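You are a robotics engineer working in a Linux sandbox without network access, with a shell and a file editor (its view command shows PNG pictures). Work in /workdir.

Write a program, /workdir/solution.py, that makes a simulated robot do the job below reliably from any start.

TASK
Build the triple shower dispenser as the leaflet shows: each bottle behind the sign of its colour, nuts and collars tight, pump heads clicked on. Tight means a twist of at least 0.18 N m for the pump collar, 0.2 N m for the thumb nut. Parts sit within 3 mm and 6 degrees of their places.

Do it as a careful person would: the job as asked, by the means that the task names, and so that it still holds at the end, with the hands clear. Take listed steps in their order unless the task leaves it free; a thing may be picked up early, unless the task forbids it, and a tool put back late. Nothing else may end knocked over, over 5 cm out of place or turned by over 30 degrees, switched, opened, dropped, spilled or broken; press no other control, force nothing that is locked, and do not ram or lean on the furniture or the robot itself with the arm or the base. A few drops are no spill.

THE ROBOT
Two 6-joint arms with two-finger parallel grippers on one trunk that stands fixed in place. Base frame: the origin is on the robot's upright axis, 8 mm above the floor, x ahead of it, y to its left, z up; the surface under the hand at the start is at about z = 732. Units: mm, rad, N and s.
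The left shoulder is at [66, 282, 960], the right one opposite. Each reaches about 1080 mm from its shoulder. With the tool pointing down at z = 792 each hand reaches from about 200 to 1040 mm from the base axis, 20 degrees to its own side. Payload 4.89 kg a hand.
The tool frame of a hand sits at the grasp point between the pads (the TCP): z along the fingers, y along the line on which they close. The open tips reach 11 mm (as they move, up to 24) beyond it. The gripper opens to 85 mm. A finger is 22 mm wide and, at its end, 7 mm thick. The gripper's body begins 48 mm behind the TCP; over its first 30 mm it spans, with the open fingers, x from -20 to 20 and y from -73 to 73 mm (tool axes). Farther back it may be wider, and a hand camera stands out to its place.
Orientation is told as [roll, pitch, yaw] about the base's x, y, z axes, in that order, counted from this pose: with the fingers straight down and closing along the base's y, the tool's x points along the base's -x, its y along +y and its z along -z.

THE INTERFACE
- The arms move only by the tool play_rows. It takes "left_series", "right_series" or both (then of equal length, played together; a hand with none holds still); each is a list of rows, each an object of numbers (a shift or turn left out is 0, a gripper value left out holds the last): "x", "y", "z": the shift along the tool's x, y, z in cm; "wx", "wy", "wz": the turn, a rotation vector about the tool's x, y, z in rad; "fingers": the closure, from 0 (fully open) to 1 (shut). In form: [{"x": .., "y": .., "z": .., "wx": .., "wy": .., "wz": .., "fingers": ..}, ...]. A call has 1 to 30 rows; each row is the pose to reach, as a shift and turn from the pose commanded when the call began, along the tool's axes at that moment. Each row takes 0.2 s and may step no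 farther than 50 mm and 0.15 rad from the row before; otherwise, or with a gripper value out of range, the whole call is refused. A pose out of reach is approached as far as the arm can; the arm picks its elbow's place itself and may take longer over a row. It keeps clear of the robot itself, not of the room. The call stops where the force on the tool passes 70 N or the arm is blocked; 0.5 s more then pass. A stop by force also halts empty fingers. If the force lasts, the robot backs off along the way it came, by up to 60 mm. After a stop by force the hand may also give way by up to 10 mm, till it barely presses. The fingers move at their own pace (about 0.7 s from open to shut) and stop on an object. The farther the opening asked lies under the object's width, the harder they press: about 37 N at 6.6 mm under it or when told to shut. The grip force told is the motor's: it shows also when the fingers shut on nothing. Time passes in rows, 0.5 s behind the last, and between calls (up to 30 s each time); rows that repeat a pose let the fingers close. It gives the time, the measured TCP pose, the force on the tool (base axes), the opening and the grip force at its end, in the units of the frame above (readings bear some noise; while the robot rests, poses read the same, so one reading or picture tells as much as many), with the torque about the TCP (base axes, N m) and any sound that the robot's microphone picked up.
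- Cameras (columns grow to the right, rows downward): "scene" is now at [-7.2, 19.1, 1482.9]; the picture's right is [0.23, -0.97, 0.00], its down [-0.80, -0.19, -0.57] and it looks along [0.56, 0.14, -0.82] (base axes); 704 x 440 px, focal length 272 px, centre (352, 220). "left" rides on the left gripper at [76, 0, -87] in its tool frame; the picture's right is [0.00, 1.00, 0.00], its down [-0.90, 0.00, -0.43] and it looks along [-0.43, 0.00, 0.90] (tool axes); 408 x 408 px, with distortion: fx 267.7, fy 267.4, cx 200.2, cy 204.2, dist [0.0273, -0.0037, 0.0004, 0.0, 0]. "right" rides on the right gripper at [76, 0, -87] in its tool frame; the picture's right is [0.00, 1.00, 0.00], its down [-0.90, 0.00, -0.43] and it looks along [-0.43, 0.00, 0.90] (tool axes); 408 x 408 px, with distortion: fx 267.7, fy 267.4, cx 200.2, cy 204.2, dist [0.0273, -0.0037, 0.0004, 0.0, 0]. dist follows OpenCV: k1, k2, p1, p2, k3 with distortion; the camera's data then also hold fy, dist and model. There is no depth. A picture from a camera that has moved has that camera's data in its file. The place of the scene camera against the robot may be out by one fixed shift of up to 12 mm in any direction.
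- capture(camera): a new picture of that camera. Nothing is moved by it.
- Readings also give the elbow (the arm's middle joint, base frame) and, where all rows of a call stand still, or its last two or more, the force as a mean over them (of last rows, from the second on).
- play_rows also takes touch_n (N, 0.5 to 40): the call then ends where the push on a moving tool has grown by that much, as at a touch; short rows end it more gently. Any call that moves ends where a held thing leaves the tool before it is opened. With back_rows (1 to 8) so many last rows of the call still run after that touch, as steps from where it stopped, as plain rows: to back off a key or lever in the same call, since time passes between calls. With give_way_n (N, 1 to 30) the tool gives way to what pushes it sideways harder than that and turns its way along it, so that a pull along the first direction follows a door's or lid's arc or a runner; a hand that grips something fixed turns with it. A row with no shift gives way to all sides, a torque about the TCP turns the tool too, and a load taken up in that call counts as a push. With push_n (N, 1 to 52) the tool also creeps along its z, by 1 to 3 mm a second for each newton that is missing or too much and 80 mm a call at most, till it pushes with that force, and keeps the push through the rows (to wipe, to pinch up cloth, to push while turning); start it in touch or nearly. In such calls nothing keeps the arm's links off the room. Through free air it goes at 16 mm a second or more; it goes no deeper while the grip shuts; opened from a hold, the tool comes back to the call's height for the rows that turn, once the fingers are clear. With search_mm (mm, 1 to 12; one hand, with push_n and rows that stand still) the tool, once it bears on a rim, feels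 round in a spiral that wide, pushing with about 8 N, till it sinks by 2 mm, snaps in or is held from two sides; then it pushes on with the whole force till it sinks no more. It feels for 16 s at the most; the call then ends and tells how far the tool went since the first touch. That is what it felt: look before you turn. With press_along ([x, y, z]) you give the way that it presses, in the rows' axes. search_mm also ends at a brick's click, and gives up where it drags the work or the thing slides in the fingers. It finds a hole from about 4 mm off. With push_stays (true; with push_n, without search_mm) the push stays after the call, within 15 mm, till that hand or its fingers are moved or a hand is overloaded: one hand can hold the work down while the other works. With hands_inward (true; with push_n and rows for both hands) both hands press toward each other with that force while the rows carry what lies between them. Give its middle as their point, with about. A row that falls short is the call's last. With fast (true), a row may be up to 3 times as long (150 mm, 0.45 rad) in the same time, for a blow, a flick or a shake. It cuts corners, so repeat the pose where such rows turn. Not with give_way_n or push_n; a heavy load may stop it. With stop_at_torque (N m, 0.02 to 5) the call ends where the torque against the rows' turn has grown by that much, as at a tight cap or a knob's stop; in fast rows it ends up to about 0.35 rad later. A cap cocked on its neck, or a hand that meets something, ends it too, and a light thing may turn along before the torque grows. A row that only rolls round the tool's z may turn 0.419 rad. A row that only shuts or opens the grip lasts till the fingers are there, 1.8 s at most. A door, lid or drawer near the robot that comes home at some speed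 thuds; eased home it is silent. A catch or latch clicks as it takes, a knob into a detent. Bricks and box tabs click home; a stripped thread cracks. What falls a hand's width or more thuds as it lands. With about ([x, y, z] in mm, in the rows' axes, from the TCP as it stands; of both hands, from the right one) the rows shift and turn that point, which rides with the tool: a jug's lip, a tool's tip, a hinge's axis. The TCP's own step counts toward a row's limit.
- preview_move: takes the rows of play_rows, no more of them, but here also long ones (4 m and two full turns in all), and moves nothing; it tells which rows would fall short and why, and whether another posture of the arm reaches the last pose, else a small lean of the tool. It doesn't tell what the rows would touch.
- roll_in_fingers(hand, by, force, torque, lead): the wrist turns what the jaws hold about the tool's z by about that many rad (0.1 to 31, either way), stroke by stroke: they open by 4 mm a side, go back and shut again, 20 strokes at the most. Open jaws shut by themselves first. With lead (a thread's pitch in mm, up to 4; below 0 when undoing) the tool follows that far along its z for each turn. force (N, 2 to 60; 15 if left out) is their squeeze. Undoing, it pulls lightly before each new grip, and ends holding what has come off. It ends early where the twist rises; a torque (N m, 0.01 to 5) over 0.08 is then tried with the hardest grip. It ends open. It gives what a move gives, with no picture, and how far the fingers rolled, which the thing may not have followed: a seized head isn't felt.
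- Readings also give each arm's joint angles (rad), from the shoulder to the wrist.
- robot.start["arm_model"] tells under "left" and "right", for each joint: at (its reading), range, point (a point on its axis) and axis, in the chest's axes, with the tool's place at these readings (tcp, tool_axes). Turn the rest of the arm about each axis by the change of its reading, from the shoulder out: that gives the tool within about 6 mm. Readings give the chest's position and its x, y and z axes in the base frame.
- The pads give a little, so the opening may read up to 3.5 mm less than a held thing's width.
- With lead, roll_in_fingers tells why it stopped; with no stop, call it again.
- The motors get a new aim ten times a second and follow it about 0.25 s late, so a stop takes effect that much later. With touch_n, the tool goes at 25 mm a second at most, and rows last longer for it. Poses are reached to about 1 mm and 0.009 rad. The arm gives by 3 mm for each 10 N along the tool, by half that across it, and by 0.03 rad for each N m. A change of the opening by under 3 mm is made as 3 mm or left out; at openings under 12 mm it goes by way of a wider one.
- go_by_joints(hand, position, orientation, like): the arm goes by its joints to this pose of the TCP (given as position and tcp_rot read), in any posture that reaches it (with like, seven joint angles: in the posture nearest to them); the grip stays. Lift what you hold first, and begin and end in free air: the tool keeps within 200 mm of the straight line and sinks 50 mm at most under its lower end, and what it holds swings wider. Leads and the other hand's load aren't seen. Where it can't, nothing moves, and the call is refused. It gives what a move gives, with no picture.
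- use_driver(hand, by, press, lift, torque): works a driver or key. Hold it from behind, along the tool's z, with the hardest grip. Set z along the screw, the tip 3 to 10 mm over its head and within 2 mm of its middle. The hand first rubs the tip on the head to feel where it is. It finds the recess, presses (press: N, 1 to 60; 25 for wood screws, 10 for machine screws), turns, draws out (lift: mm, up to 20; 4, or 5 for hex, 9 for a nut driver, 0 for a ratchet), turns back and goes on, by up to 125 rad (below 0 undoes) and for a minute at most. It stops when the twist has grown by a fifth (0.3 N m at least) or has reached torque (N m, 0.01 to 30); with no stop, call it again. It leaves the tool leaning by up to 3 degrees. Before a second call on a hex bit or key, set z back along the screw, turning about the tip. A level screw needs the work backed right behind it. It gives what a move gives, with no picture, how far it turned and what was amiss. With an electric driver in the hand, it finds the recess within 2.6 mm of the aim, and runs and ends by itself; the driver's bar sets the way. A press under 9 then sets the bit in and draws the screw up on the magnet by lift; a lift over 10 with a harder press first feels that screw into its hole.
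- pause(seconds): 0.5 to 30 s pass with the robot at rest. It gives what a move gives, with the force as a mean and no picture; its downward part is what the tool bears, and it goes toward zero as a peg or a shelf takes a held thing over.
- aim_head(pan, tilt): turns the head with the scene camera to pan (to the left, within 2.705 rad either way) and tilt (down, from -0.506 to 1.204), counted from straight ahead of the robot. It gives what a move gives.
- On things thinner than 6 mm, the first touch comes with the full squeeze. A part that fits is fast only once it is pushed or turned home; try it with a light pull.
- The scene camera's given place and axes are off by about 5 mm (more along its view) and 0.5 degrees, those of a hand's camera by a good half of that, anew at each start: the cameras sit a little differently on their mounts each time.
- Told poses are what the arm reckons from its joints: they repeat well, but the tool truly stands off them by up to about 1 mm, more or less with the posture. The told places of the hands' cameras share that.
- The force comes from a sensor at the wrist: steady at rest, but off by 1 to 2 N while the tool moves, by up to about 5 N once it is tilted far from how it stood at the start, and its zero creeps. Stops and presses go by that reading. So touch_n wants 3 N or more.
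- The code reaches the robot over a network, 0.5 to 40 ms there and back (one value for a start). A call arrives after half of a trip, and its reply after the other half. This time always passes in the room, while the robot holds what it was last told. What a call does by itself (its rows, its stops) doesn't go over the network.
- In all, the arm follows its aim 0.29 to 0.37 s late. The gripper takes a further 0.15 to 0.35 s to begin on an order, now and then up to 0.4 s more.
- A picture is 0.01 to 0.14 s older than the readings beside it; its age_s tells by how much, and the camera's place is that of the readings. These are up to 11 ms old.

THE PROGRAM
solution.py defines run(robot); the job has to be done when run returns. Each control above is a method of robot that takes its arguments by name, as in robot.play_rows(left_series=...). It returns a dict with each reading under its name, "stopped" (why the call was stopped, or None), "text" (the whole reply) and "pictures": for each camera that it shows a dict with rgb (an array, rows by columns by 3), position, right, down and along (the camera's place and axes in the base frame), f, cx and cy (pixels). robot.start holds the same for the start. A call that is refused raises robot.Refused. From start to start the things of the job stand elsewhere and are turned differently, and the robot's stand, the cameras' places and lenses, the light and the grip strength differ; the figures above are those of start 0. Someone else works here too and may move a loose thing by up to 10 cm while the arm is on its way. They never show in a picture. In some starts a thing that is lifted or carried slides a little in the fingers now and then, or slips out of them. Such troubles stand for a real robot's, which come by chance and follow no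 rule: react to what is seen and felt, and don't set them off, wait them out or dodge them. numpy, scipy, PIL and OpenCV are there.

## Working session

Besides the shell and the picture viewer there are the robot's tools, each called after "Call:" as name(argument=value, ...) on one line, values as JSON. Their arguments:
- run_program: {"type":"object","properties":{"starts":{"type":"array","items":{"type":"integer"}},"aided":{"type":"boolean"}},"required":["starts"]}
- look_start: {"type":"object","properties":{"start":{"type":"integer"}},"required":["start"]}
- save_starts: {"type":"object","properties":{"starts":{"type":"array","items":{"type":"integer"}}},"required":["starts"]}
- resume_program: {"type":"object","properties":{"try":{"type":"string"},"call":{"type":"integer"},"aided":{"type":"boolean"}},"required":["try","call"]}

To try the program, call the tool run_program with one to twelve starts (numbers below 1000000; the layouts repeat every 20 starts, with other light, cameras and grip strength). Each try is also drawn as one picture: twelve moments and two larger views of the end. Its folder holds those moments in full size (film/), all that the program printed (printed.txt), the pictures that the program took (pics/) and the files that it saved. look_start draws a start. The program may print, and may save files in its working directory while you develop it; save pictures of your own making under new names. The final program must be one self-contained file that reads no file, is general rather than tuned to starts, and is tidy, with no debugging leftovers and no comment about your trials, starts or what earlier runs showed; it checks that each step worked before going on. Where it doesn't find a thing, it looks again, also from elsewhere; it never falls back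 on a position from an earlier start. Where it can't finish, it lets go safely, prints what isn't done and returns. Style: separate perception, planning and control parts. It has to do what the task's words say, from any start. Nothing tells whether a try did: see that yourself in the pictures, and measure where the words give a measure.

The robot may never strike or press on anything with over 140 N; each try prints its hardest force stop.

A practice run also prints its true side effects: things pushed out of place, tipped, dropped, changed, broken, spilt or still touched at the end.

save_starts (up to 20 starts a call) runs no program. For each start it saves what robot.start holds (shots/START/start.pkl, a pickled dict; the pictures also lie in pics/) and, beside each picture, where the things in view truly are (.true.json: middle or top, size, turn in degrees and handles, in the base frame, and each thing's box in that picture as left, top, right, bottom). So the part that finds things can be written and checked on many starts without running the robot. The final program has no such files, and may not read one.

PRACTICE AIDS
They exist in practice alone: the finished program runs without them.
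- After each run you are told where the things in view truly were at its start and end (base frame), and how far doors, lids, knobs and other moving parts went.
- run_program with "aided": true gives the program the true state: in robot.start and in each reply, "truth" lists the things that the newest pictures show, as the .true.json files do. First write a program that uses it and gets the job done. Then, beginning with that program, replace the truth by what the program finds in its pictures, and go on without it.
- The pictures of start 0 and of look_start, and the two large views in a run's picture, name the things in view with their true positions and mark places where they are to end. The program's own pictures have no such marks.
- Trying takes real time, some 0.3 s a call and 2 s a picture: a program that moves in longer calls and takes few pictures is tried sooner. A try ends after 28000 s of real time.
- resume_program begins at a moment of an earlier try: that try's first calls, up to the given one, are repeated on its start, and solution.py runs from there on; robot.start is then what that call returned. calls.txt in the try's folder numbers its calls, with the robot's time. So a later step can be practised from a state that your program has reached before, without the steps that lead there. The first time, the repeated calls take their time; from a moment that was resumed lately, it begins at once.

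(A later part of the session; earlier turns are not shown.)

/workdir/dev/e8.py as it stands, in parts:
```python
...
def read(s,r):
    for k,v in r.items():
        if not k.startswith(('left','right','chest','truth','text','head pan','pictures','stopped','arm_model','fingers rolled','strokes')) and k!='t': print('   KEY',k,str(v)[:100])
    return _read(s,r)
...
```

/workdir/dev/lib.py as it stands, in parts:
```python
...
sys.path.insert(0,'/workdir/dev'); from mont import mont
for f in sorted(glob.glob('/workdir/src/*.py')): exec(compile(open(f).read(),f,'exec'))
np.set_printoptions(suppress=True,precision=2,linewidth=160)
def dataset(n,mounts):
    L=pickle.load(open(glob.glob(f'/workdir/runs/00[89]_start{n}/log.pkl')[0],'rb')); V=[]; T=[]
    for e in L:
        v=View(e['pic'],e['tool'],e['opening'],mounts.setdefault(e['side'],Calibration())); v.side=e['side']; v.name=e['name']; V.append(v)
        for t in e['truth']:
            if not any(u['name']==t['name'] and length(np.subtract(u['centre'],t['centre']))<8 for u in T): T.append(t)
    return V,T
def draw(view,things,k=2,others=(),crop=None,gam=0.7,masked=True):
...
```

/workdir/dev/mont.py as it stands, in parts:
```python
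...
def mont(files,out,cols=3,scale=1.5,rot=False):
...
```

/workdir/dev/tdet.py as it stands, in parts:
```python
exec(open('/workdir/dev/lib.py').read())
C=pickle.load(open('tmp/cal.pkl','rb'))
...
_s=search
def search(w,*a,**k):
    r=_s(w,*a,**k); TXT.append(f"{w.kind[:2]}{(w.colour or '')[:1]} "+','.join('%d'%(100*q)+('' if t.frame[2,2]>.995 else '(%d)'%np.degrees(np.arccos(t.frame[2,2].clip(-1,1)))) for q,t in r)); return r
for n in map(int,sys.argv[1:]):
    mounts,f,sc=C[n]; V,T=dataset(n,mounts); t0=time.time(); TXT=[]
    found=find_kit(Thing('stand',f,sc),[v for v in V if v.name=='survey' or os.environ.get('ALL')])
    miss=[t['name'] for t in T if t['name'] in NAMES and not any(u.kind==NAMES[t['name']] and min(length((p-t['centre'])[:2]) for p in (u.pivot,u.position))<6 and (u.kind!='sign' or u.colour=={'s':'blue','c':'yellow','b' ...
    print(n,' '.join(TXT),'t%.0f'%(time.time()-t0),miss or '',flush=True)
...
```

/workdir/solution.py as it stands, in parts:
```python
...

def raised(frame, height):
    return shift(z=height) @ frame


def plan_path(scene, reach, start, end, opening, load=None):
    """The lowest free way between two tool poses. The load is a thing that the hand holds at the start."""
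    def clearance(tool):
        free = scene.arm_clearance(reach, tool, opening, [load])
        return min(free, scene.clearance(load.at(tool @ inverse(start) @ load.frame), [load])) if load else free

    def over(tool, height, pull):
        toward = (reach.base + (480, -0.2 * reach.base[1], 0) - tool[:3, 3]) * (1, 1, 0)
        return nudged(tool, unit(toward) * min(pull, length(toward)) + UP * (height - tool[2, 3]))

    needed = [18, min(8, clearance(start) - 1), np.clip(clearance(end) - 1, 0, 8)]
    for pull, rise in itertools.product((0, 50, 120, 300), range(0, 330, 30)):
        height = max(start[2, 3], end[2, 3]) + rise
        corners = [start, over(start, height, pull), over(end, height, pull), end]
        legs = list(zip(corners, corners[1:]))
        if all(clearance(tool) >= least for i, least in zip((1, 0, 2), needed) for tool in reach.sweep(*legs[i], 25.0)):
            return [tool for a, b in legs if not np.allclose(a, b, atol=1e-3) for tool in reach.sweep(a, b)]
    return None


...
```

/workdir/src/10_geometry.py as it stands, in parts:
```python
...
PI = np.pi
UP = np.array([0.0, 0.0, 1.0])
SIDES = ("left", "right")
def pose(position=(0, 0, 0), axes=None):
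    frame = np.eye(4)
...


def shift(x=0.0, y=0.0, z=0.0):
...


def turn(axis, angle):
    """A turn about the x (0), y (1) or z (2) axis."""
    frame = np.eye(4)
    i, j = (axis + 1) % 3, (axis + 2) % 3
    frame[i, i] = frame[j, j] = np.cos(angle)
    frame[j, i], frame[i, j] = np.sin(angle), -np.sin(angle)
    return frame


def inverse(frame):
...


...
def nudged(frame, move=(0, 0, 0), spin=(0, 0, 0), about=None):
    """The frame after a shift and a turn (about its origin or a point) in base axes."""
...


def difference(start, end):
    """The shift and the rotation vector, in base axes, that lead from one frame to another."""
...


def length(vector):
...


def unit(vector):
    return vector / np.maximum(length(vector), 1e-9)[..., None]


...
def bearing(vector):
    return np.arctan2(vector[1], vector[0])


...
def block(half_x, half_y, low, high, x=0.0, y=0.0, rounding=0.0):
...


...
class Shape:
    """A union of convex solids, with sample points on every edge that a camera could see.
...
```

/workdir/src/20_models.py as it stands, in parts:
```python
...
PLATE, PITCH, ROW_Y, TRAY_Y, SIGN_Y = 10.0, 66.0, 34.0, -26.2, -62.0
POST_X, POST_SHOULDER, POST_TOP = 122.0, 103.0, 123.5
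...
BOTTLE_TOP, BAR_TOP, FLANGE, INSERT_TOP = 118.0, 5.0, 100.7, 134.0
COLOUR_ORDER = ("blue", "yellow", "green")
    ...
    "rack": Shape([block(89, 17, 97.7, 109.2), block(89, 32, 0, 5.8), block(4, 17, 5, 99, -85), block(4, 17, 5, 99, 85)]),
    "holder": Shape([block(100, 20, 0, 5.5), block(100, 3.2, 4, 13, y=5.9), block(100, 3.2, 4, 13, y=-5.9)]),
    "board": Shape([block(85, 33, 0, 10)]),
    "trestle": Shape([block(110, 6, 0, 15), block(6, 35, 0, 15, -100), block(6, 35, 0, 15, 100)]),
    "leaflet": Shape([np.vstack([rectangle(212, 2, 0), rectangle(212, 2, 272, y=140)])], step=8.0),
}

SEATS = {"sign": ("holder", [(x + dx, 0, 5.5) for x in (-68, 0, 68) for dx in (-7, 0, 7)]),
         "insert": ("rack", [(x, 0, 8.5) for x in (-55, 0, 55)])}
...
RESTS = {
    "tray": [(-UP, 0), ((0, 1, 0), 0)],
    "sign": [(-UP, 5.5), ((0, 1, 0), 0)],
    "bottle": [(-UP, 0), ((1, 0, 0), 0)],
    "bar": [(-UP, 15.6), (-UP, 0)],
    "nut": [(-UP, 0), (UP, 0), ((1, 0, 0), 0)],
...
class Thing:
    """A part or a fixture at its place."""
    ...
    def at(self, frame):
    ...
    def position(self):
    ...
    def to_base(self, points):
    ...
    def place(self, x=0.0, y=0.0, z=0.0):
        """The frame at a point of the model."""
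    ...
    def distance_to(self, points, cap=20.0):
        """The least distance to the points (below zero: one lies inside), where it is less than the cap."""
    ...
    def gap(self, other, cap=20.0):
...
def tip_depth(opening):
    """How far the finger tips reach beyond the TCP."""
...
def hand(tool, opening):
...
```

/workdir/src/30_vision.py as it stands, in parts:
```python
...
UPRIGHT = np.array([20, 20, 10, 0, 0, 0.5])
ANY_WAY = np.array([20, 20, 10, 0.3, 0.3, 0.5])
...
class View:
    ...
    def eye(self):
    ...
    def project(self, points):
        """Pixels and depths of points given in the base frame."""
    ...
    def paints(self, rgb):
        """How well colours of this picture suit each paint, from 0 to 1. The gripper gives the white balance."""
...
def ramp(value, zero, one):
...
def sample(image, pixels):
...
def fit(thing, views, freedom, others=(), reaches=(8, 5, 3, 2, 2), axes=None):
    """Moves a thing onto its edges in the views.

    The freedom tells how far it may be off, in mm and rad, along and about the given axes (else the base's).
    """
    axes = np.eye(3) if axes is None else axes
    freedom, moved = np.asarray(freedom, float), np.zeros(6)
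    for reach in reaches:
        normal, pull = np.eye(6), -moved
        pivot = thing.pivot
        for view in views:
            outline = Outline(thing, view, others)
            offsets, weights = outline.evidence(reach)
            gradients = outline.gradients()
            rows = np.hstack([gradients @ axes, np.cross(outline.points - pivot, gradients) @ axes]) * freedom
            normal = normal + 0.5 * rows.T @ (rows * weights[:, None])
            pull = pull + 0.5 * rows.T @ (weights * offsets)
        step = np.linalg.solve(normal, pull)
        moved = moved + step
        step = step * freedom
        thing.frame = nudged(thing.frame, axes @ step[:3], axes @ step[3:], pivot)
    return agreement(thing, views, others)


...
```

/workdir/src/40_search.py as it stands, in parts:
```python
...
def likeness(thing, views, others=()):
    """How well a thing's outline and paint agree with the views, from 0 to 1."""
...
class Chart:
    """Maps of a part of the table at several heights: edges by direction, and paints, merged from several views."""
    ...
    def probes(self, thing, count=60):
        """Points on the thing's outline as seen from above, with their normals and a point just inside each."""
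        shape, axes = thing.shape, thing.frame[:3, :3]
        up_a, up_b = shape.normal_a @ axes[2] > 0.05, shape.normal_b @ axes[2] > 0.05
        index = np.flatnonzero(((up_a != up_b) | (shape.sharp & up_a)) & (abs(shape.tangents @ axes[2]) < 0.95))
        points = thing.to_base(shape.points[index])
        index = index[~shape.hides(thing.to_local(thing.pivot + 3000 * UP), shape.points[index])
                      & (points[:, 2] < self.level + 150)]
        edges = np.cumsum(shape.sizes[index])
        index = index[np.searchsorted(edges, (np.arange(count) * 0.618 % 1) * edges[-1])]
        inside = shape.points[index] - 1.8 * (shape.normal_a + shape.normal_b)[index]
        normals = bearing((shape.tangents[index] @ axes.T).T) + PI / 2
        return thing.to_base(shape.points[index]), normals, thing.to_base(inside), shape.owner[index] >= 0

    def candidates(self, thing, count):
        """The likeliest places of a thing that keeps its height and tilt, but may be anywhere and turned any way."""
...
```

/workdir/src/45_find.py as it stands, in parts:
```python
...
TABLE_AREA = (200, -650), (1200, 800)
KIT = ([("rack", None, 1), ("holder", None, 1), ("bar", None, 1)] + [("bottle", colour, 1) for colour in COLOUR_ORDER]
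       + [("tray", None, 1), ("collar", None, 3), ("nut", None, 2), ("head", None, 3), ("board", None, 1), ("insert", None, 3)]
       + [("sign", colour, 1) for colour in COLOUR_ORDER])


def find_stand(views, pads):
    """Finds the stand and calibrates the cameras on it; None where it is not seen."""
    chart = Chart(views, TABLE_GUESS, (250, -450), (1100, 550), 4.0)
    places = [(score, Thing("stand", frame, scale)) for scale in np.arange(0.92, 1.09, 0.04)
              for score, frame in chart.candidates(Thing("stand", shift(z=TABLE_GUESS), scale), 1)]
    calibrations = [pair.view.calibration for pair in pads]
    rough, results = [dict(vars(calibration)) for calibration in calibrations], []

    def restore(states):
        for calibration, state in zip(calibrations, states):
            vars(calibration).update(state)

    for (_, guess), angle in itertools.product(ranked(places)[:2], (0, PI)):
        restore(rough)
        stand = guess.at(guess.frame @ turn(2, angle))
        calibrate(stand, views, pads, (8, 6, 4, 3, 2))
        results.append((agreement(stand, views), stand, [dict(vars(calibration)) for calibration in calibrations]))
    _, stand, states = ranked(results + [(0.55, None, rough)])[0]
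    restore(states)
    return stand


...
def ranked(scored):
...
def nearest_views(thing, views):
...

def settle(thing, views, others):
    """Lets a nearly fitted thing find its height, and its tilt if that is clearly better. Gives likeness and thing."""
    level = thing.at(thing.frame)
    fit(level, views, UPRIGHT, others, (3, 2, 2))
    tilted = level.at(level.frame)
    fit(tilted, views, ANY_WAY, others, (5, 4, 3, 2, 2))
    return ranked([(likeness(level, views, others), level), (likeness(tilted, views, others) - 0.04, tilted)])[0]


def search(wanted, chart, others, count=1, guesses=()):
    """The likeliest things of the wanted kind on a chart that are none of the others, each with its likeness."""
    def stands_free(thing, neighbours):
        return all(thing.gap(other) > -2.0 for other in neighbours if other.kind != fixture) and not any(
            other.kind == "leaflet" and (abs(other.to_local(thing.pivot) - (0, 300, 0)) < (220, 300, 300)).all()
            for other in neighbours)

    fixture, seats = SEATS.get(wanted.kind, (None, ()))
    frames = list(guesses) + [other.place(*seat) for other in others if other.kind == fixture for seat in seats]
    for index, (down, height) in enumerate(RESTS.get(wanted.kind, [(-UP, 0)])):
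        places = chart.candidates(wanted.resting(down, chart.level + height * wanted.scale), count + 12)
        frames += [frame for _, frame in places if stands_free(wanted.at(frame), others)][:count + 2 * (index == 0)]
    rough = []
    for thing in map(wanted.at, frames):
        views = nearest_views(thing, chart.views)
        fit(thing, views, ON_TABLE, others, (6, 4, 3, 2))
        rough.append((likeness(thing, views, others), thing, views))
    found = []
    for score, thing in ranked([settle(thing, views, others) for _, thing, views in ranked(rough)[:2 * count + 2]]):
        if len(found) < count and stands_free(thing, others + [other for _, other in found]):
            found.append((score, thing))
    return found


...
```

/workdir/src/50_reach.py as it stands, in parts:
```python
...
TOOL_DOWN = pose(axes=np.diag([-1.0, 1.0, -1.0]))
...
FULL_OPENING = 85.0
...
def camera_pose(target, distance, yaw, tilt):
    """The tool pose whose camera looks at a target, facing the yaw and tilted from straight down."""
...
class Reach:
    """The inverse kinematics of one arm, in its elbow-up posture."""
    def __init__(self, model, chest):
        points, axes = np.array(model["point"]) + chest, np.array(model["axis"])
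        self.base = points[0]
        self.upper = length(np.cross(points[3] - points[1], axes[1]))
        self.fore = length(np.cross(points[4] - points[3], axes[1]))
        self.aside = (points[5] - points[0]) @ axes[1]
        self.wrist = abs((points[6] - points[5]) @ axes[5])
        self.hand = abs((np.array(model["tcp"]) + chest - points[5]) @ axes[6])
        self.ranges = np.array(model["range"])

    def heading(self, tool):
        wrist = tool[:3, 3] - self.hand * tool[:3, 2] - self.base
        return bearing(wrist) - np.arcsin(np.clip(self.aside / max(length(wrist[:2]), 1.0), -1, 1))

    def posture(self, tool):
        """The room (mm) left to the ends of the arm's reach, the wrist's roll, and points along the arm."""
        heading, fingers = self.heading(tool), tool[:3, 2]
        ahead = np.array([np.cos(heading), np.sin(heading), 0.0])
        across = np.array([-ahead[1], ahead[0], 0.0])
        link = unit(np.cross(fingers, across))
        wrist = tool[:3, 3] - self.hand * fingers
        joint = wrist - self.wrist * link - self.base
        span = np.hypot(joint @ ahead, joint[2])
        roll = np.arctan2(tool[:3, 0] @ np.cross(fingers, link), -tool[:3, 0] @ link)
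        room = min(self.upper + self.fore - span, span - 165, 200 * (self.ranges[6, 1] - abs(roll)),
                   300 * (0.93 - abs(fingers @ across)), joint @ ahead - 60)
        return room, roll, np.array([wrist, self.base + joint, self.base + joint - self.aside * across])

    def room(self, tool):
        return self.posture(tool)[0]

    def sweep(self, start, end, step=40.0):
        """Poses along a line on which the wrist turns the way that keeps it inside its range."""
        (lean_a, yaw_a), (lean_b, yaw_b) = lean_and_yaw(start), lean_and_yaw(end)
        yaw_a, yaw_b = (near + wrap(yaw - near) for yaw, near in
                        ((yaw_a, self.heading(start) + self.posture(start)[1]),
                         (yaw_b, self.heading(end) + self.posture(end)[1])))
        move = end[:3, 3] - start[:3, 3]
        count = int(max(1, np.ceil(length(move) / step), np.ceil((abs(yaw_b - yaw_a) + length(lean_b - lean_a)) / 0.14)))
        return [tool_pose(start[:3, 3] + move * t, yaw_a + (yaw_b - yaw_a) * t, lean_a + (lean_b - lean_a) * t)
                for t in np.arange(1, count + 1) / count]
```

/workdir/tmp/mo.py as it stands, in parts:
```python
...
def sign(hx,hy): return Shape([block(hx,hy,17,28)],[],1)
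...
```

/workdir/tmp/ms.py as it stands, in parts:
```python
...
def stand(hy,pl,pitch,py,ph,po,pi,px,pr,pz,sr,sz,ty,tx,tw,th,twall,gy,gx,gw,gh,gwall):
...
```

View /workdir/tmp/m.png

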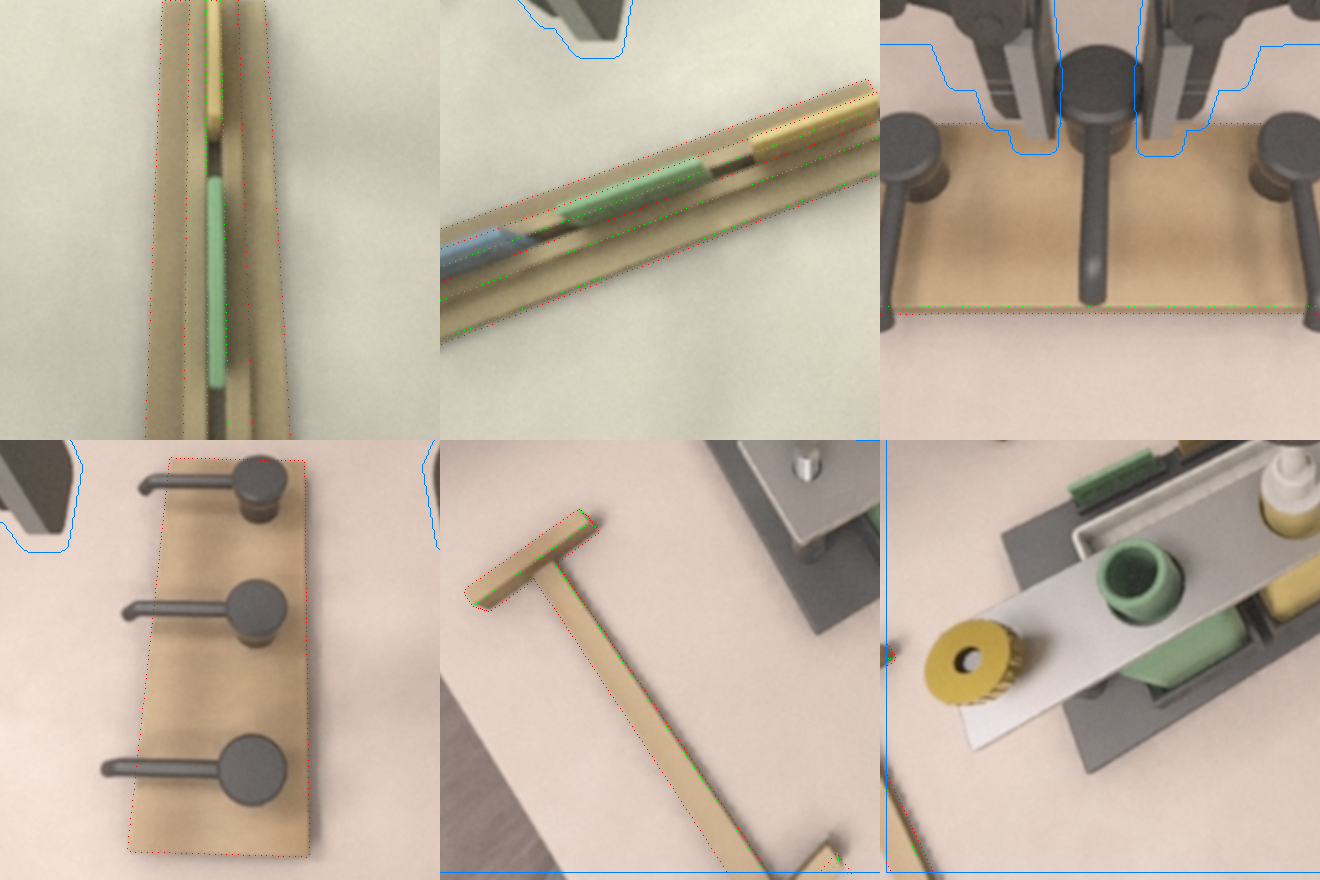

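```bash
cd /workdir && cat > dev/ed.py <<'E'
import glob
def rep(a,b,n=1):
    hits=[(f,open(f).read()) for f in sorted(glob.glob('/workdir/src/*.py'))]; hits=[(f,s) for f,s in hits if a in s]
    c=sum(s.count(a) for f,s in hits)
    if c!=n: print('!! %d matches for: %s'%(c,a[:70])); return
    for f,s in hits: open(f,'w').write(s.replace(a,b))
def cut(a,z,b):
    "replace from a up to (not including) z; z=None: to the file's end"
    hits=[(f,open(f).read()) for f in sorted(glob.glob('/workdir/src/*.py'))]; hits=[(f,s) for f,s in hits if a in s]
    if sum(s.count(a) for f,s in hits)!=1: print('!! matches for:',a[:70]); return
    f,s=hits[0]; i=s.index(a); j=len(s) if z is None else s.index(z,i+len(a)); open(f,'w').write(s[:i]+b+s[j:])
E
cat > tmp/e.py <<'E'
exec(open('/workdir/dev/ed.py').read())
rep('''def unit(vector):''','''def dot(a, b):
    return (a * b).sum(-1)


def unit(vector):''')
rep("np.arctan2(vector[1], vector[0])","np.arctan2(vector[..., 1], vector[..., 0])")
rep("bearing((shape.tangents[index] @ axes.T).T)","bearing(shape.tangents[index] @ axes.T)")
rep('''def raised(frame, height):
    return shift(z=height) @ frame


''','')
rep('''def turn(axis, angle):''','''def raised(frame, height):
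    return shift(z=height) @ frame


def turn(axis, angle):''')
cut('    "holder": Shape','    "leaflet"','''    "holder": Shape([block(100, 20, 0, 5.8), block(100, 3.2, 4, 15, y=5.9), block(100, 3.2, 4, 15, y=-5.9)]),
    "board": Shape([block(86, 32, 0, 10)]),
    "trestle": Shape([block(99, 6, 0, 5), block(5, 32, 0, 15, -99), block(5, 32, 0, 15, 99)]),
''')
rep('''SEATS = {"sign"''','''# In how many turns about its own axis a part looks the same.
ANY_TURN = 24
SYMMETRY = {"tray": 2, "sign": 2, "bottle": 4, "bar": 2, "nut": ANY_TURN, "insert": ANY_TURN, "collar": ANY_TURN, "head": 1}
# The fixtures in which parts wait, with their places there.
SEATS = {"sign"''')
rep('''    "tray": [(-UP, 0), ((0, 1, 0), 0)],''','''    "tray": [(-UP, 0)],''')
rep('''        step = step * freedom
        thing.frame = nudged(thing.frame, axes @ step[:3], axes @ step[3:], pivot)
''','''        move, spin = (step * freedom).reshape(2, 3) @ axes.T
        if SYMMETRY.get(thing.kind) == ANY_TURN:
            spin = spin - thing.frame[:3, 2] * (thing.frame[:3, 2] @ spin)
        thing.frame = nudged(thing.frame, move, spin, pivot)
''')
cut('KIT = (','def find_stand','''KIT = ([("rack", None, 1), ("holder", None, 1), ("bar", None, 1)] + [("bottle", colour, 1) for colour in COLOUR_ORDER]
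       + [("tray", None, 1), ("collar", None, 3), ("nut", None, 2), ("head", None, 3), ("board", None, 1), ("insert", None, 3)])


''')
cut('def settle(','def search(','''def settle(thing, views, others, level):
    """Lets a fitted part find its height and its tilt, where that suits clearly better. Gives likeness and part."""
    options = [(likeness(thing, views, others), thing)]
    if thing.kind in RESTS:
        for freedom, reaches, doubt in ((UPRIGHT, (3, 2, 2), 0.005), (ANY_WAY, (5, 4, 3, 2, 2), 0.04)):
            thing = thing.at(thing.frame)
            fit(thing, views, freedom, others, reaches)
            if thing.heights[0] > level - 2:
                options.append((likeness(thing, views, others) - doubt, thing))
    return ranked(options)[0]


''')
rep('''    for score, thing in ranked([settle(thing, views, others) for _, thing, views in ranked(rough)[:2 * count + 2]]):''',
'''    settled = [settle(thing, views, others, chart.level) for _, thing, views in ranked(rough)[:2 * count + 2]]
    for score, thing in ranked(settled):''')
cut('    def heading(self, tool):','    def sweep(','''    def heading(self, tool):
        wrist = tool[..., :3, 3] - self.hand * tool[..., :3, 2] - self.base
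        return bearing(wrist) - np.arcsin(self.aside / np.maximum(length(wrist[..., :2]), abs(self.aside)))

    def posture(self, tool):
        """For one pose or many: the room (mm) left to the ends of the reach, the wrist's roll, and the wrist's joints."""
        heading, fingers, camera_side = self.heading(tool), tool[..., :3, 2], tool[..., :3, 0]
        ahead = np.stack([np.cos(heading), np.sin(heading), 0 * heading], -1)
        across = np.cross(UP, ahead)
        link = unit(np.cross(fingers, across))
        wrist = tool[..., :3, 3] - self.hand * fingers - self.base
        joint = wrist - self.wrist * link
        span = np.hypot(dot(joint, ahead), joint[..., 2])
        roll = np.arctan2(dot(camera_side, np.cross(fingers, link)), -dot(camera_side, link))
        room = np.min([self.upper + self.fore - span, span - 165, 200 * (self.roll_limit - abs(roll)),
                       300 * (0.93 - abs(dot(fingers, across))), dot(joint, ahead) - 60], axis=0)
        return room, roll, self.base + np.array([wrist, joint, joint - self.aside * across])

    def room(self, tool):
        return self.posture(tool)[0]

    def cost(self, tool):
        """How awkward tool poses are; infinite where they are out of reach or the fingers do not point down enough."""
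        room, roll, _ = self.posture(tool)
        tilt = np.arccos(np.clip(-tool[..., 2, 2], -1, 1))
        cost = 2 * tilt + 4 * abs(tool[..., 2, 1]) + 0.1 * abs(roll) + ramp(room, 50, 6)
        return np.where((room < 6) | (tilt > 1.16), np.inf, cost)

''')
rep('self.ranges = np.array(model["range"])','self.roll_limit = model["range"][-1][1]')
E
python3 tmp/e.py; cat > src/60_plan.py <<'E'
class Scene:
    """The table and all that is known to be on it."""

    def __init__(self, things):
        self.stand, self.things, self.fitted = things[0], things, {}
        self.level = self.stand.position[2]
        self.area = ConvexHull([thing.position[:2] for thing in things]).equations if len(things) > 2 else None

    def all(self, kind):
        return [thing for thing in self.things if thing.kind == kind]

    def loose(self, kind, colour):
        return [thing for thing in self.all(kind) if thing.colour == colour and thing not in self.fitted.values()]

    def besides(self, thing):
        return [other for other in self.things if other is not thing]

    def move_stand(self, frame):
        change = frame @ inverse(self.stand.frame)
        for thing in (self.stand, *self.fitted.values()):
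            thing.frame = change @ thing.frame

    def clearance(self, body, ignore=(), cap=20.0):
        gaps = [body.gap(thing, cap + 10) - 10 if thing.kind == "leaflet" else body.gap(thing, cap)
                for thing in self.things if thing not in ignore]
        return min(gaps + [cap, body.heights[0] - self.level])

    def arm_clearance(self, reach, tool, opening, ignore=(), cap=20.0):
        """The clearance of a hand and its wrist; below zero where the pose is out of reach."""
        room, _, joints = reach.posture(tool)
        if room < 3:
            return -100.0
        wrist = min([thing.distance_to(joints, cap + 65) - 65 for thing in self.all("leaflet")] + [cap])
        return min(wrist, self.clearance(hand(tool, opening), ignore, cap))

    def lift_height(self, part):
        """How far a part has to rise to come clear of what it rests in."""
        below = [thing for thing in self.besides(part) if part.gap(thing) < 1.5]
        heights = (h for h in range(10, 130, 10) if all(part.at(raised(part.frame, h)).gap(thing) > 3 for thing in below))
        return max(next(heights, 130) + 10, 30)


def plan_path(scene, reach, start, end, opening, load=None):
    """A free way between two tool poses; a long one runs high if it can. The load is what the hand holds at the start."""
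    def clearance(tool):
        free = scene.arm_clearance(reach, tool, opening, [load])
        return min(free, scene.clearance(load.at(tool @ inverse(start) @ load.frame), [load])) if load else free

    def over(tool, height, pull):
        toward = (reach.base + (480, -0.2 * reach.base[1], 0) - tool[:3, 3]) * (1, 1, 0)
        return nudged(tool, unit(toward) * min(pull, length(toward)) + UP * (height - tool[2, 3]))

    lowest = max(start[2, 3], end[2, 3])
    hanging = start[2, 3] - load.heights[0] if load else 25
    cruise = max(lowest, scene.level + hanging + min(160, length(end[:2, 3] - start[:2, 3])))
    needed = [18, np.clip(clearance(start) - 1, -20, 8), np.clip(clearance(end) - 1, 0, 8)]
    options = itertools.product((0, 50, 120, 300), lowest + np.arange(0, 360, 30))
    for pull, height in sorted(options, key=lambda option: option[0] + abs(option[1] - cruise)):
        corners = [start, over(start, height, pull), over(end, height, pull), end]
        legs = list(zip(corners, corners[1:]))
        if min(map(reach.room, corners[1:])) >= 3 and all(
                clearance(tool) >= least for i, least in zip((1, 0, 2), needed) for tool in reach.sweep(*legs[i], 20.0)):
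            return [tool for a, b in legs if not np.allclose(a, b, atol=1e-3) for tool in reach.sweep(a, b)]
    return None


def plan_view(scene, reach, target, distance, yaw, tilt=0.4):
    """A free tool pose whose camera looks at the target, as near as may be to the wished direction."""
    options = itertools.product(np.arange(-8, 8) * PI / 8, (-0.3, 0, 0.25, 0.5, 0.75), (0, 40, 90, 160))
    for swing, lean, back in sorted(options, key=lambda o: abs(o[0]) + 2 * abs(o[1]) + o[2] / 70):
        tool = camera_pose(target, distance + back, yaw + swing, tilt + lean)
        if reach.room(tool) > 20 and tool[2, 2] < -0.6 and scene.arm_clearance(reach, tool, FULL_OPENING, cap=30) >= 30:
            return tool
    return None


ROUND = np.arange(ANY_TURN) * 2 * PI / ANY_TURN
ACROSS, ALONG = np.array([0, PI]), np.array([0.5 * PI, 1.5 * PI])
# Where a part may be pinched: point, turns about its axis, width, reach of the tips beyond the point, cost.
PINCHES = {
    "tray": [((x, y, 15), ACROSS, 2.8, 6, abs(x) / 40) for x in (0, -45, 45) for y in (-14.5, 14.5)]
    + [((x, 0, 11), ACROSS, 31.8, 6, 3) for x in (-45, 0, 45)],
    "sign": [((0, 0, 22), ACROSS, 4, 7, 0), ((0, 0, 18), ALONG, 49.8, 5, 3)],
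    "bottle": [((0, 0, 106), ROUND, 24.6, 13, 0)] + [((0, 0, z), ROUND[::6], 49.4, 12, 2) for z in (70, 50)],
    "bar": [((x, 0, 2.5), ACROSS, 43.4, 6, abs(x) / 15) for x in (0, -33, 33)],
    "nut": [((0, 0, 10.5), ROUND, 26, 6.5, 0)],
    "collar": [((0, 0, 10), ROUND, 31.8, 6.5, 0)],
    "insert": [((0, 0, 111), ROUND, 15.3, 5.5, 0)],
    "head": [((0, 0, 19.5), ALONG, 23.6, 9, 0), ((0, 0, 19.5), np.r_[ALONG - 0.45, ALONG + 0.45], 23.6, 9, 1),
             ((0, 0, 5), ROUND, 18.4, 5, 3)],
}
PLAY, HOVER = 11.0, 45.0


class Grasp:
    """A pose of the tool in a part's frame."""

    def __init__(self, part, frame, width, cost):
        self.part, self.frame, self.width, self.cost = part, frame, width, cost
        self.opening = width + PLAY

    @functools.cached_property
    def sound(self):
        """Whether the shut hand meets the part with the faces of its pads alone."""
        return self.part.kind == "tray" or hand(self.frame, self.width + 2).gap(self.part) > 0


@functools.cache
def grasps(kind, scale):
    part, found = Thing(kind, np.eye(4), scale), []
    for point, turns, width, bite, cost in PINCHES[kind]:
        tilts = np.radians(np.arange(-45, 46, 15) if kind in ("tray", "bar") else np.arange(-165, 181, 15))
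        for angle, tilt, shorter in itertools.product(turns, tilts, (0, 2.5, 5)):
            frame = (pose(np.array(point) * scale) @ turn(2, angle) @ turn(1, tilt) @ TOOL_DOWN
                     @ shift(z=bite * scale - shorter - tip_depth(width * scale)))
            found.append(Grasp(part, frame, width * scale, cost + 0.5 * shorter))
    return found


class Move:
    """A way to take a part to a goal: the arm, the grasp, the lift at the start and the straight descent at the end."""

    def __init__(self, arm, grasp, goal, lift, descent):
        self.arm, self.grasp, self.goal, self.lift, self.descent = arm, grasp, goal, lift, descent


def plan_moves(scene, arms, part, frame, goals, descent, goal_costs=0.0, coaxial=False):
    """The moves that take a part from a frame to one of the goals, the easiest first."""
    @functools.cache
    def free(arm, grasp, index):
        tool = (frame if index is None else goals[index]) @ grasp.frame
        return grasp.sound and all(scene.arm_clearance(arm.reach, tool @ shift(z=-back), grasp.opening, [part]) > 1.2
                                   for back in (0, 15, HOVER))

    def cost(arm, tools, rise):
        ends = (raised(tools, rise), tools @ shift(z=-HOVER))
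        return np.max([arm.reach.cost(poses) for poses in (tools, *ends)], axis=0)

    lift = Scene.lift_height(Scene(scene.besides(part)), part.at(frame))
    options = [grasp for grasp in grasps(part.kind, part.scale)
               if (frame @ grasp.frame)[2, 2] < -0.4 and (not coaxial or grasp.frame[2, 2] < -0.999)]
    if not options:
        return
    frames, own = np.array([grasp.frame for grasp in options]), np.array([grasp.cost for grasp in options])
    costs = np.array([(own + cost(arm, frame @ frames, lift))[:, None] + goal_costs
                      + cost(arm, np.array(goals) @ frames[:, None], descent + 15) for arm in arms])
    for flat in np.argsort(costs, axis=None)[:min(np.isfinite(costs).sum(), 3000)]:
        arm, grasp, goal = np.unravel_index(flat, costs.shape)
        if free(arms[arm], options[grasp], None) and free(arms[arm], options[grasp], goal):
            yield Move(arms[arm], options[grasp], goals[goal], lift, descent)


class Step:
    """A step of the leaflet: a part and its place in the stand.

    The part comes straight down from the entry height and is first stopped at the landing height, both counted from
    its place. Where it has a host, it is centred on that earlier part.
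    """

    def __init__(self, kind, place, entry, landing=0.0, colour=None, host=None):
        self.kind, self.place, self.entry, self.landing = kind, place, entry, landing
        self.colour, self.host = colour, host

    def __str__(self):
        side = ("left ", "middle ", "right ")[1 + int(np.sign(self.place[0]))]
        return (f"{self.colour} " if self.colour else "" if self.kind in ("tray", "bar") else side) + self.kind

    def goals(self, scene):
        frame = scene.stand.place(*self.place)
        if self.host:
            host = scene.fitted[self.host]
            frame[:2, 3] = host.to_base(host.shape.corners.max(0) * UP)[:2]
        return [frame @ turn(2, 2 * PI * i / SYMMETRY[self.kind]) for i in range(SYMMETRY[self.kind])]

    def goal_near(self, scene, frame):
        return min(self.goals(scene), key=lambda goal: length(difference(goal, frame)[1]))


def leaflet_steps():
    columns = list(zip((-PITCH, 0, PITCH), COLOUR_ORDER))
    tray = Step("tray", (0, TRAY_Y, PLATE), 9)
    signs = [Step("sign", (x, SIGN_Y, PLATE), 9, colour=colour) for x, colour in columns]
    bottles = [Step("bottle", (x, ROW_Y, PLATE), 24, colour=colour) for x, colour in columns]
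    bar = Step("bar", (0, ROW_Y, POST_SHOULDER), 25)
    nuts = [Step("nut", (x, ROW_Y, POST_SHOULDER + BAR_TOP), 16, 7.3) for x in (-POST_X, POST_X)]
    inserts = [Step("insert", (*step.place[:2], PLATE + BOTTLE_TOP - FLANGE), 101, host=step) for step in bottles]
    collars = [Step("collar", (*step.place[:2], 116.2), 45, 5.0, host=step) for step in bottles]
    heads = [Step("head", (*step.place[:2], 150.6), 11, 7.5, host=step) for step in collars]
    return [tray, *signs, *bottles, bar, *nuts, *inserts, *collars, *heads]


# The torque (N m) to which a part is tightened, and its thread's lead.
THREADS = {"nut": (0.3, 1.2), "collar": (0.27, 3.0)}


def plan_fitting(scene, arms, part, frame, step):
    """The easiest move that takes a part from a frame straight to its place in the stand."""
    keep_face = np.array([0, 4]) if step.kind == "sign" else 0.0
    moves = plan_moves(scene, arms, part, frame, step.goals(scene), step.entry * part.scale, keep_face, step.kind in THREADS)
    return next(moves, None)


def free_spots(scene, part, count):
    """Places on the bare table, among the kit and handy for both arms, with room round them for a part."""
    def room(spot):
        column = np.array([(*spot, scene.level + height) for height in (4, 60, 110)])
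        return min(thing.distance_to(column, wanted) for thing in scene.besides(part))

    wanted = part.shape.radius * part.scale + 55
    spots = np.array(list(itertools.product(range(330, 900, 30), range(-420, 450, 30))), float)
    spots = spots[(spots @ scene.area[:, :2].T + scene.area[:, 2]).max(1) < 0]
    spots = spots[np.argsort([length(spot - (520, 0)) - 12 * room(spot) for spot in spots])]
    chosen = []
    while len(spots) and len(chosen) < count:
        chosen.append(spots[0])
        spots = spots[length(spots - spots[0]) > 120]
    return chosen


def plan_relay(scene, arms, part, step):
    """A move to a free spot on the table from which a second move takes the part to its place."""
    for spot in free_spots(scene, part, 3):
        resting = part.resting(-UP, scene.level)
        for yaw in np.arange(4) * PI / 2:
            frame = shift(*spot) @ turn(2, yaw) @ resting.frame
            if all(part.at(frame).gap(thing) > 8 for thing in scene.besides(part)):
                move = next(plan_moves(scene, arms, part, part.frame, [frame], 10), None)
                if move and plan_fitting(scene, arms, part, frame, step):
                    return move
    return None


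E
cat > tmp/e.py <<'E'
exec(open('/workdir/dev/ed.py').read())
cut('    def lift_height(self, part):','def plan_path','''    def lift_height(self, part, frame):
        """How far a part has to rise from a frame to come clear of what it rests in."""
        below = [thing for thing in self.besides(part) if part.at(frame).gap(thing) < 1.5]
        heights = (h for h in range(10, 130, 10) if all(part.at(raised(frame, h)).gap(thing) > 3 for thing in below))
        return max(next(heights, 130) + 10, 30)


''')
rep("Scene.lift_height(Scene(scene.besides(part)), part.at(frame))","scene.lift_height(part, frame)")
E
python3 tmp/e.py
cat > dev/tplan.py <<'E'
exec(open('/workdir/dev/lib.py').read())
class A:
    def __init__(s,side,s0): s.side=side; s.reach=Reach(s0['arm_model'][side],np.array(s0['chest position']))
def load(n):
    s0=pickle.load(open(f'shots/{n}/start.pkl','rb')); arms=[A(s,s0) for s in SIDES]
    F=[Thing(*t) for t in pickle.load(open(f'tmp/found{n}.pkl','rb'))]; V,T=dataset(n,{})
    for t in T:
        if t['name'].endswith('sign'): F.append(Thing('sign',shift(*t['centre'][:2],t['foot_top_z'][0])@turn(2,np.radians(t['yaw'])),F[0].scale,{'s':'blue','c':'yellow','b':'green'}[t['name'][0]]))
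    return Scene(F),arms
if __name__=='__main__':
  for n in map(int,sys.argv[1:]):
    sc,arms=load(n); t0=time.time(); o=''
    if 'plan_stand' in globals():
        r=plan_stand(sc,arms,leaflet_steps())
        if r: o+='stand %s %s %.0f '%(r.arm.side[0],difference(sc.stand.frame,r.goal)[0][:2].round(),np.degrees(difference(sc.stand.frame,r.goal)[1][2])); sc.move_stand(r.goal)
    for st in leaflet_steps():
        p=sc.loose(st.kind,st.colour)[0]; m=plan_fitting(sc,arms,p,p.frame,st); o+=' '+st.kind[0]
        if not m:
            m=plan_relay(sc,arms,p,st); o+='~'
            if m: p.frame=m.goal; m=plan_fitting(sc,arms,p,p.frame,st)
        if m:
            a=raised(p.frame@m.grasp.frame,m.lift); ok=plan_path(sc,m.arm.reach,a,raised(m.goal@m.grasp.frame,m.descent+15),m.grasp.width,(setattr(p,'frame',raised(p.frame,m.lift)),p)[1])
            tl=np.degrees(np.arccos(-m.grasp.frame[2,2].clip(-1,1))); o+=m.arm.side[0].upper()+('%.0f'%tl if tl>1 else '')+('c%g'%m.grasp.cost if m.grasp.cost else '')+('' if ok else '!path')
        else: o+='XX'
        p.frame=m.goal if m else st.goals(sc)[0]; sc.fitted[st]=p
    print(n,o,'t%.0f'%(time.time()-t0),flush=True)
E
(python3 dev/tdet.py 0 1 2 3 4 5 6 7 8 9 > tmp/a.txt 2>&1 & python3 dev/tdet.py 10 11 12 13 14 15 16 17 18 19 > tmp/b.txt 2>&1; wait; tail -qn 10 tmp/a.txt tmp/b.txt | sed -E 's/ ra .* (tr [0-9()]+) .* (bo [0-9]*) .* t[0-9]+/ \1 \2/' | tr '\n' ';')
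(python3 dev/tplan.py 0 1 2 3 4 5 6 7 8 9 > tmp/a.txt 2>&1 & python3 dev/tplan.py 10 11 12 13 14 15 16 17 18 19 > tmp/b.txt 2>&1; wait; tail -qn 10 tmp/a.txt tmp/b.txt)
```

```text
0 tr 61 bo 67 ['drip tray', 'shampoo sign', 'conditioner sign', 'body wash sign'];1 tr 80 bo 51 ['shampoo sign', 'conditioner sign', 'body wash sign'];2 tr 73 bo  ['shampoo sign', 'conditioner sign', 'body wash sign'];3 tr 80 bo 70 ['shampoo sign', 'conditioner sign', 'body wash sign'];4 tr 58 bo  ['drip tray', 'shampoo sign', 'conditioner sign', 'body wash sign'];5 tr 79 bo 28 ['shampoo sign', 'conditioner sign', 'body wash sign'];6 tr 66 bo  ['shampoo sign', 'conditioner sign', 'body wash sign'];7 tr 67 bo 71 ['shampoo sign', 'conditioner sign', 'body wash sign'];8 tr 70 bo 88 ['shampoo sign', 'conditioner sign', 'body wash sign'];9 tr 71 bo 52 ['shampoo sign', 'conditioner sign', 'body wash sign'];10 tr 80 bo 48 ['shampoo sign', 'conditioner sign', 'body wash sign'];11 tr 77 bo  ['shampoo sign', 'conditioner sign', 'body wash sign', 'pump collar'];12 tr 59 bo  ['shampoo sign', 'conditioner sign', 'body wash sign'];13 tr 80 bo  ['shampoo sign', 'conditioner sign', 'body wash sign'];14 tr 80 bo 66 ['shampoo sign', 'conditioner sign', 'body wash sign'];15 tr 69 bo 44 ['shampoo sign', 'conditioner sign', 'body wash sign'];16 tr 76 bo 39 ['shampoo sign', 'conditioner sign', 'body wash sign'];17 tr 75 bo 62 ['shampoo sign', 'conditioner sign', 'body wash sign'];18 tr 64 bo  ['shampoo sign', 'conditioner sign', 'body wash sign'];19 tr 78 bo 23 ['shampoo sign', 'conditioner sign', 'body wash sign'];0  tRc1.25 sLc1.25 sLc1.25 sLc1.25 bL bL bL bL nR nR iR iL iR cL cL cR hL hL hL t2
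1  tRc1.25 sRc1.25 sLc1.25 sRc1.25 bL bL bR bL nL nL iR iR iR cR cR cR hL hL hL t2
2  tLc1.25 sLc1.25 sL15c2.5 sLc1.25 bL bL bL bL n~XX nR iR15 iR15 iR15 cL cR cR hL15 hL hL t2
3  tLc1.25 sR sL sR bL bL bL bR nR nR iR iR iR cR cL cL hR hR hR t2
4  tLc1.25 sRc1.25 sRc1.25 sRc1.25 bL bL bR bR nL nL iR iR iR cR cL cL hR hR hR t1
5  tR sLc1.25 sRc1.25 sRc1.25 bL bL bL bR nL nL iR iR iR cR cL cR h~XX hL15 hR15 t2
6  tRc1.25 sRc1.25 sRc1.25 sRc1.25 bL bL bL bR nR nL iR iL iR cL cL cR hR hR hR t2
7  tLc1.25 sRc1.25 sLc1.25 sLc1.25 bL bL bL bR nL nL iL iR iR cL cR cR hL hL hL t1
8  tLc1.25 sL sL sL bL bL bL bR nL nL iR iR iR15 cR cR cR hR hL hL t1
9  tLc1.25 sLc1.25 sLc1.25 sLc1.25 bL bL bL bR nR nL iR iR iR15 cR cR cL hRc1 hR hL t1
10  tRc1.25 sRc1.25 sRc1.25 sRc1.25 bL bL bL bR nR nL iR iR iR cR cL cL hLc2.5 hL hL t2
11  tL sRc1.25 sLc1.25 sLc1.25 bL bL bL bR nL nR iR iR iR cL cL c~XX hL hL hL t2
12  tL sLc1.25 sLc1.25 sLc1.25 bL bL bL bR nL nR iR iL iR cL cR cR hLc1 hL hR t2
13  tL sRc1.25 sLc1.25 sRc1.25 bL bL bL bR nR nR iR iR iR cR cR cR hR hR hR t1
14  tLc1.25 sRc1.25 sRc1.25 sRc1.25 bL bR bR bL nL nL iR iR iR cR cR cR hR hR hL t2
15  tLc1.25 sR sL sR bL bL bL bL nL nL iR iR iR cL cR cL hR hR hL t1
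16  tL sRc1.25 sLc1.25 sRc1.25 bL bL bL bR nL nL iR iR iR cR cR cR hR hR hR t2
17  tLc1.25 sL sL sL bL bL bL bR nL nL iR iR iR cR cR cR hR hR hR t1
18  tL sRc1.25 sRc1.25 sRc1.25 bL bL bL bR nL nL iL iR iL cL cR cL hR hL hL t1
19  tLc1.25 sRc1.25 sRc1.25 sRc1.25 bL bL bL bR nR nL iR iR iR cR cR cR hL hR hR t1
```

```bash
cd /workdir && sed -i "s/if t\['name'\] in NAMES and not/if NAMES.get(t['name'],'sign')!='sign' and not/" dev/tdet.py && cat > tmp/a.py <<'E'
exec(open('/workdir/dev/lib.py').read())
C=pickle.load(open('tmp/cal.pkl','rb')); ims=[]
for n,kind in ((0,'tray'),(4,'tray'),(12,'tray'),(18,'tray'),(11,'collar'),(11,'board'),(13,'board'),(19,'board')):
    m,f,sc=C[n]; V,T=dataset(n,m); F=[Thing(*t) for t in pickle.load(open(f'tmp/found{n}.pkl','rb'))]; S=[v for v in V if v.name=='survey']
    if kind=='board':
        ch=Chart(S,f[2,3],*TABLE_AREA,3.0); w=Thing('board',shift(z=f[2,3]),sc); c=ch.candidates(w,4); h=[t for t in F if t.kind=='head']
        print([(round(q,2),round(length(fr[:2,3]-np.mean([x.position[:2] for x in h],0)))) for q,fr in c],[round(x.position[2]-f[2,3],1) for x in h]); t=w.at(c[0][1])
    else: t=[t for t in F if t.kind==kind][-1]; print(n,[(t.position-[0,0,f[2,3]],t.frame[2,2].round(2)) for t in F if t.kind==kind],[x['centre'] for x in T if kind in x['name']])
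    v=nearest_views(t,S)[0]; ims.append(draw(v,[t],3,[],75)); print('   ',v.paints(sample(v.rgb,v.project(t.to_base([[30,0,10]]))[0][None])).round(1))
mont(ims,'tmp/m.png',4,1)
E
python3 tmp/a.py
```

```text
0 [(array([346.35, 443.44,   0.  ]), np.float64(1.0))] [[338.0, 440.0, 742.0]]
    [[[0. 0. 0. 0. 0. 1.]]]
4 [(array([635.63, 549.75,  -0.81]), np.float64(1.0))] [[624.0, 549.0, 745.0]]
    [[[0. 0. 0. 0. 0. 1.]]]
12 [(array([454.35, 646.65,  -1.5 ]), np.float64(1.0))] [[454.0, 650.0, 752.0]]
    [[[0. 0. 0. 0. 0. 1.]]]
18 [(array([413.39, 407.9 ,  -1.46]), np.float64(1.0))] [[413.0, 407.0, 741.0]]
    [[[0. 0. 0. 0. 0. 1.]]]
11 [(array([ 592.34, -140.  ,   -1.95]), np.float64(1.0)), (array([ 588.1 , -197.33,    0.  ]), np.float64(1.0)), (array([ 592.36, -140.02,   15.59]), np.float64(-1.0))] [[592.0, -141.0, 754.0], [588.0, -198.0, 754.0], [501.0, -298.0, 754.0]]
    [[[0. 0. 0. 0. 0. 1.]]]
[(np.float64(0.41), 176), (np.float64(0.37), 184), (np.float64(0.33), 172), (np.float64(0.27), 194)] [np.float64(7.3), np.float64(7.5), np.float64(7.0)]
    [[[0. 0. 0. 0. 0. 1.]]]
[(np.float64(0.54), 165), (np.float64(0.43), 165), (np.float64(0.42), 169), (np.float64(0.35), 162)] [np.float64(11.0), np.float64(10.0), np.float64(9.6)]
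    [[[0. 0. 0. 0. 0. 1.]]]
[(np.float64(0.36), 188), (np.float64(0.33), 190), (np.float64(0.31), 641), (np.float64(0.28), 6)] [np.float64(8.2), np.float64(8.4), np.float64(7.5)]
    [[[0.8 0.  0.  0.  0.9 0.7]]]
```

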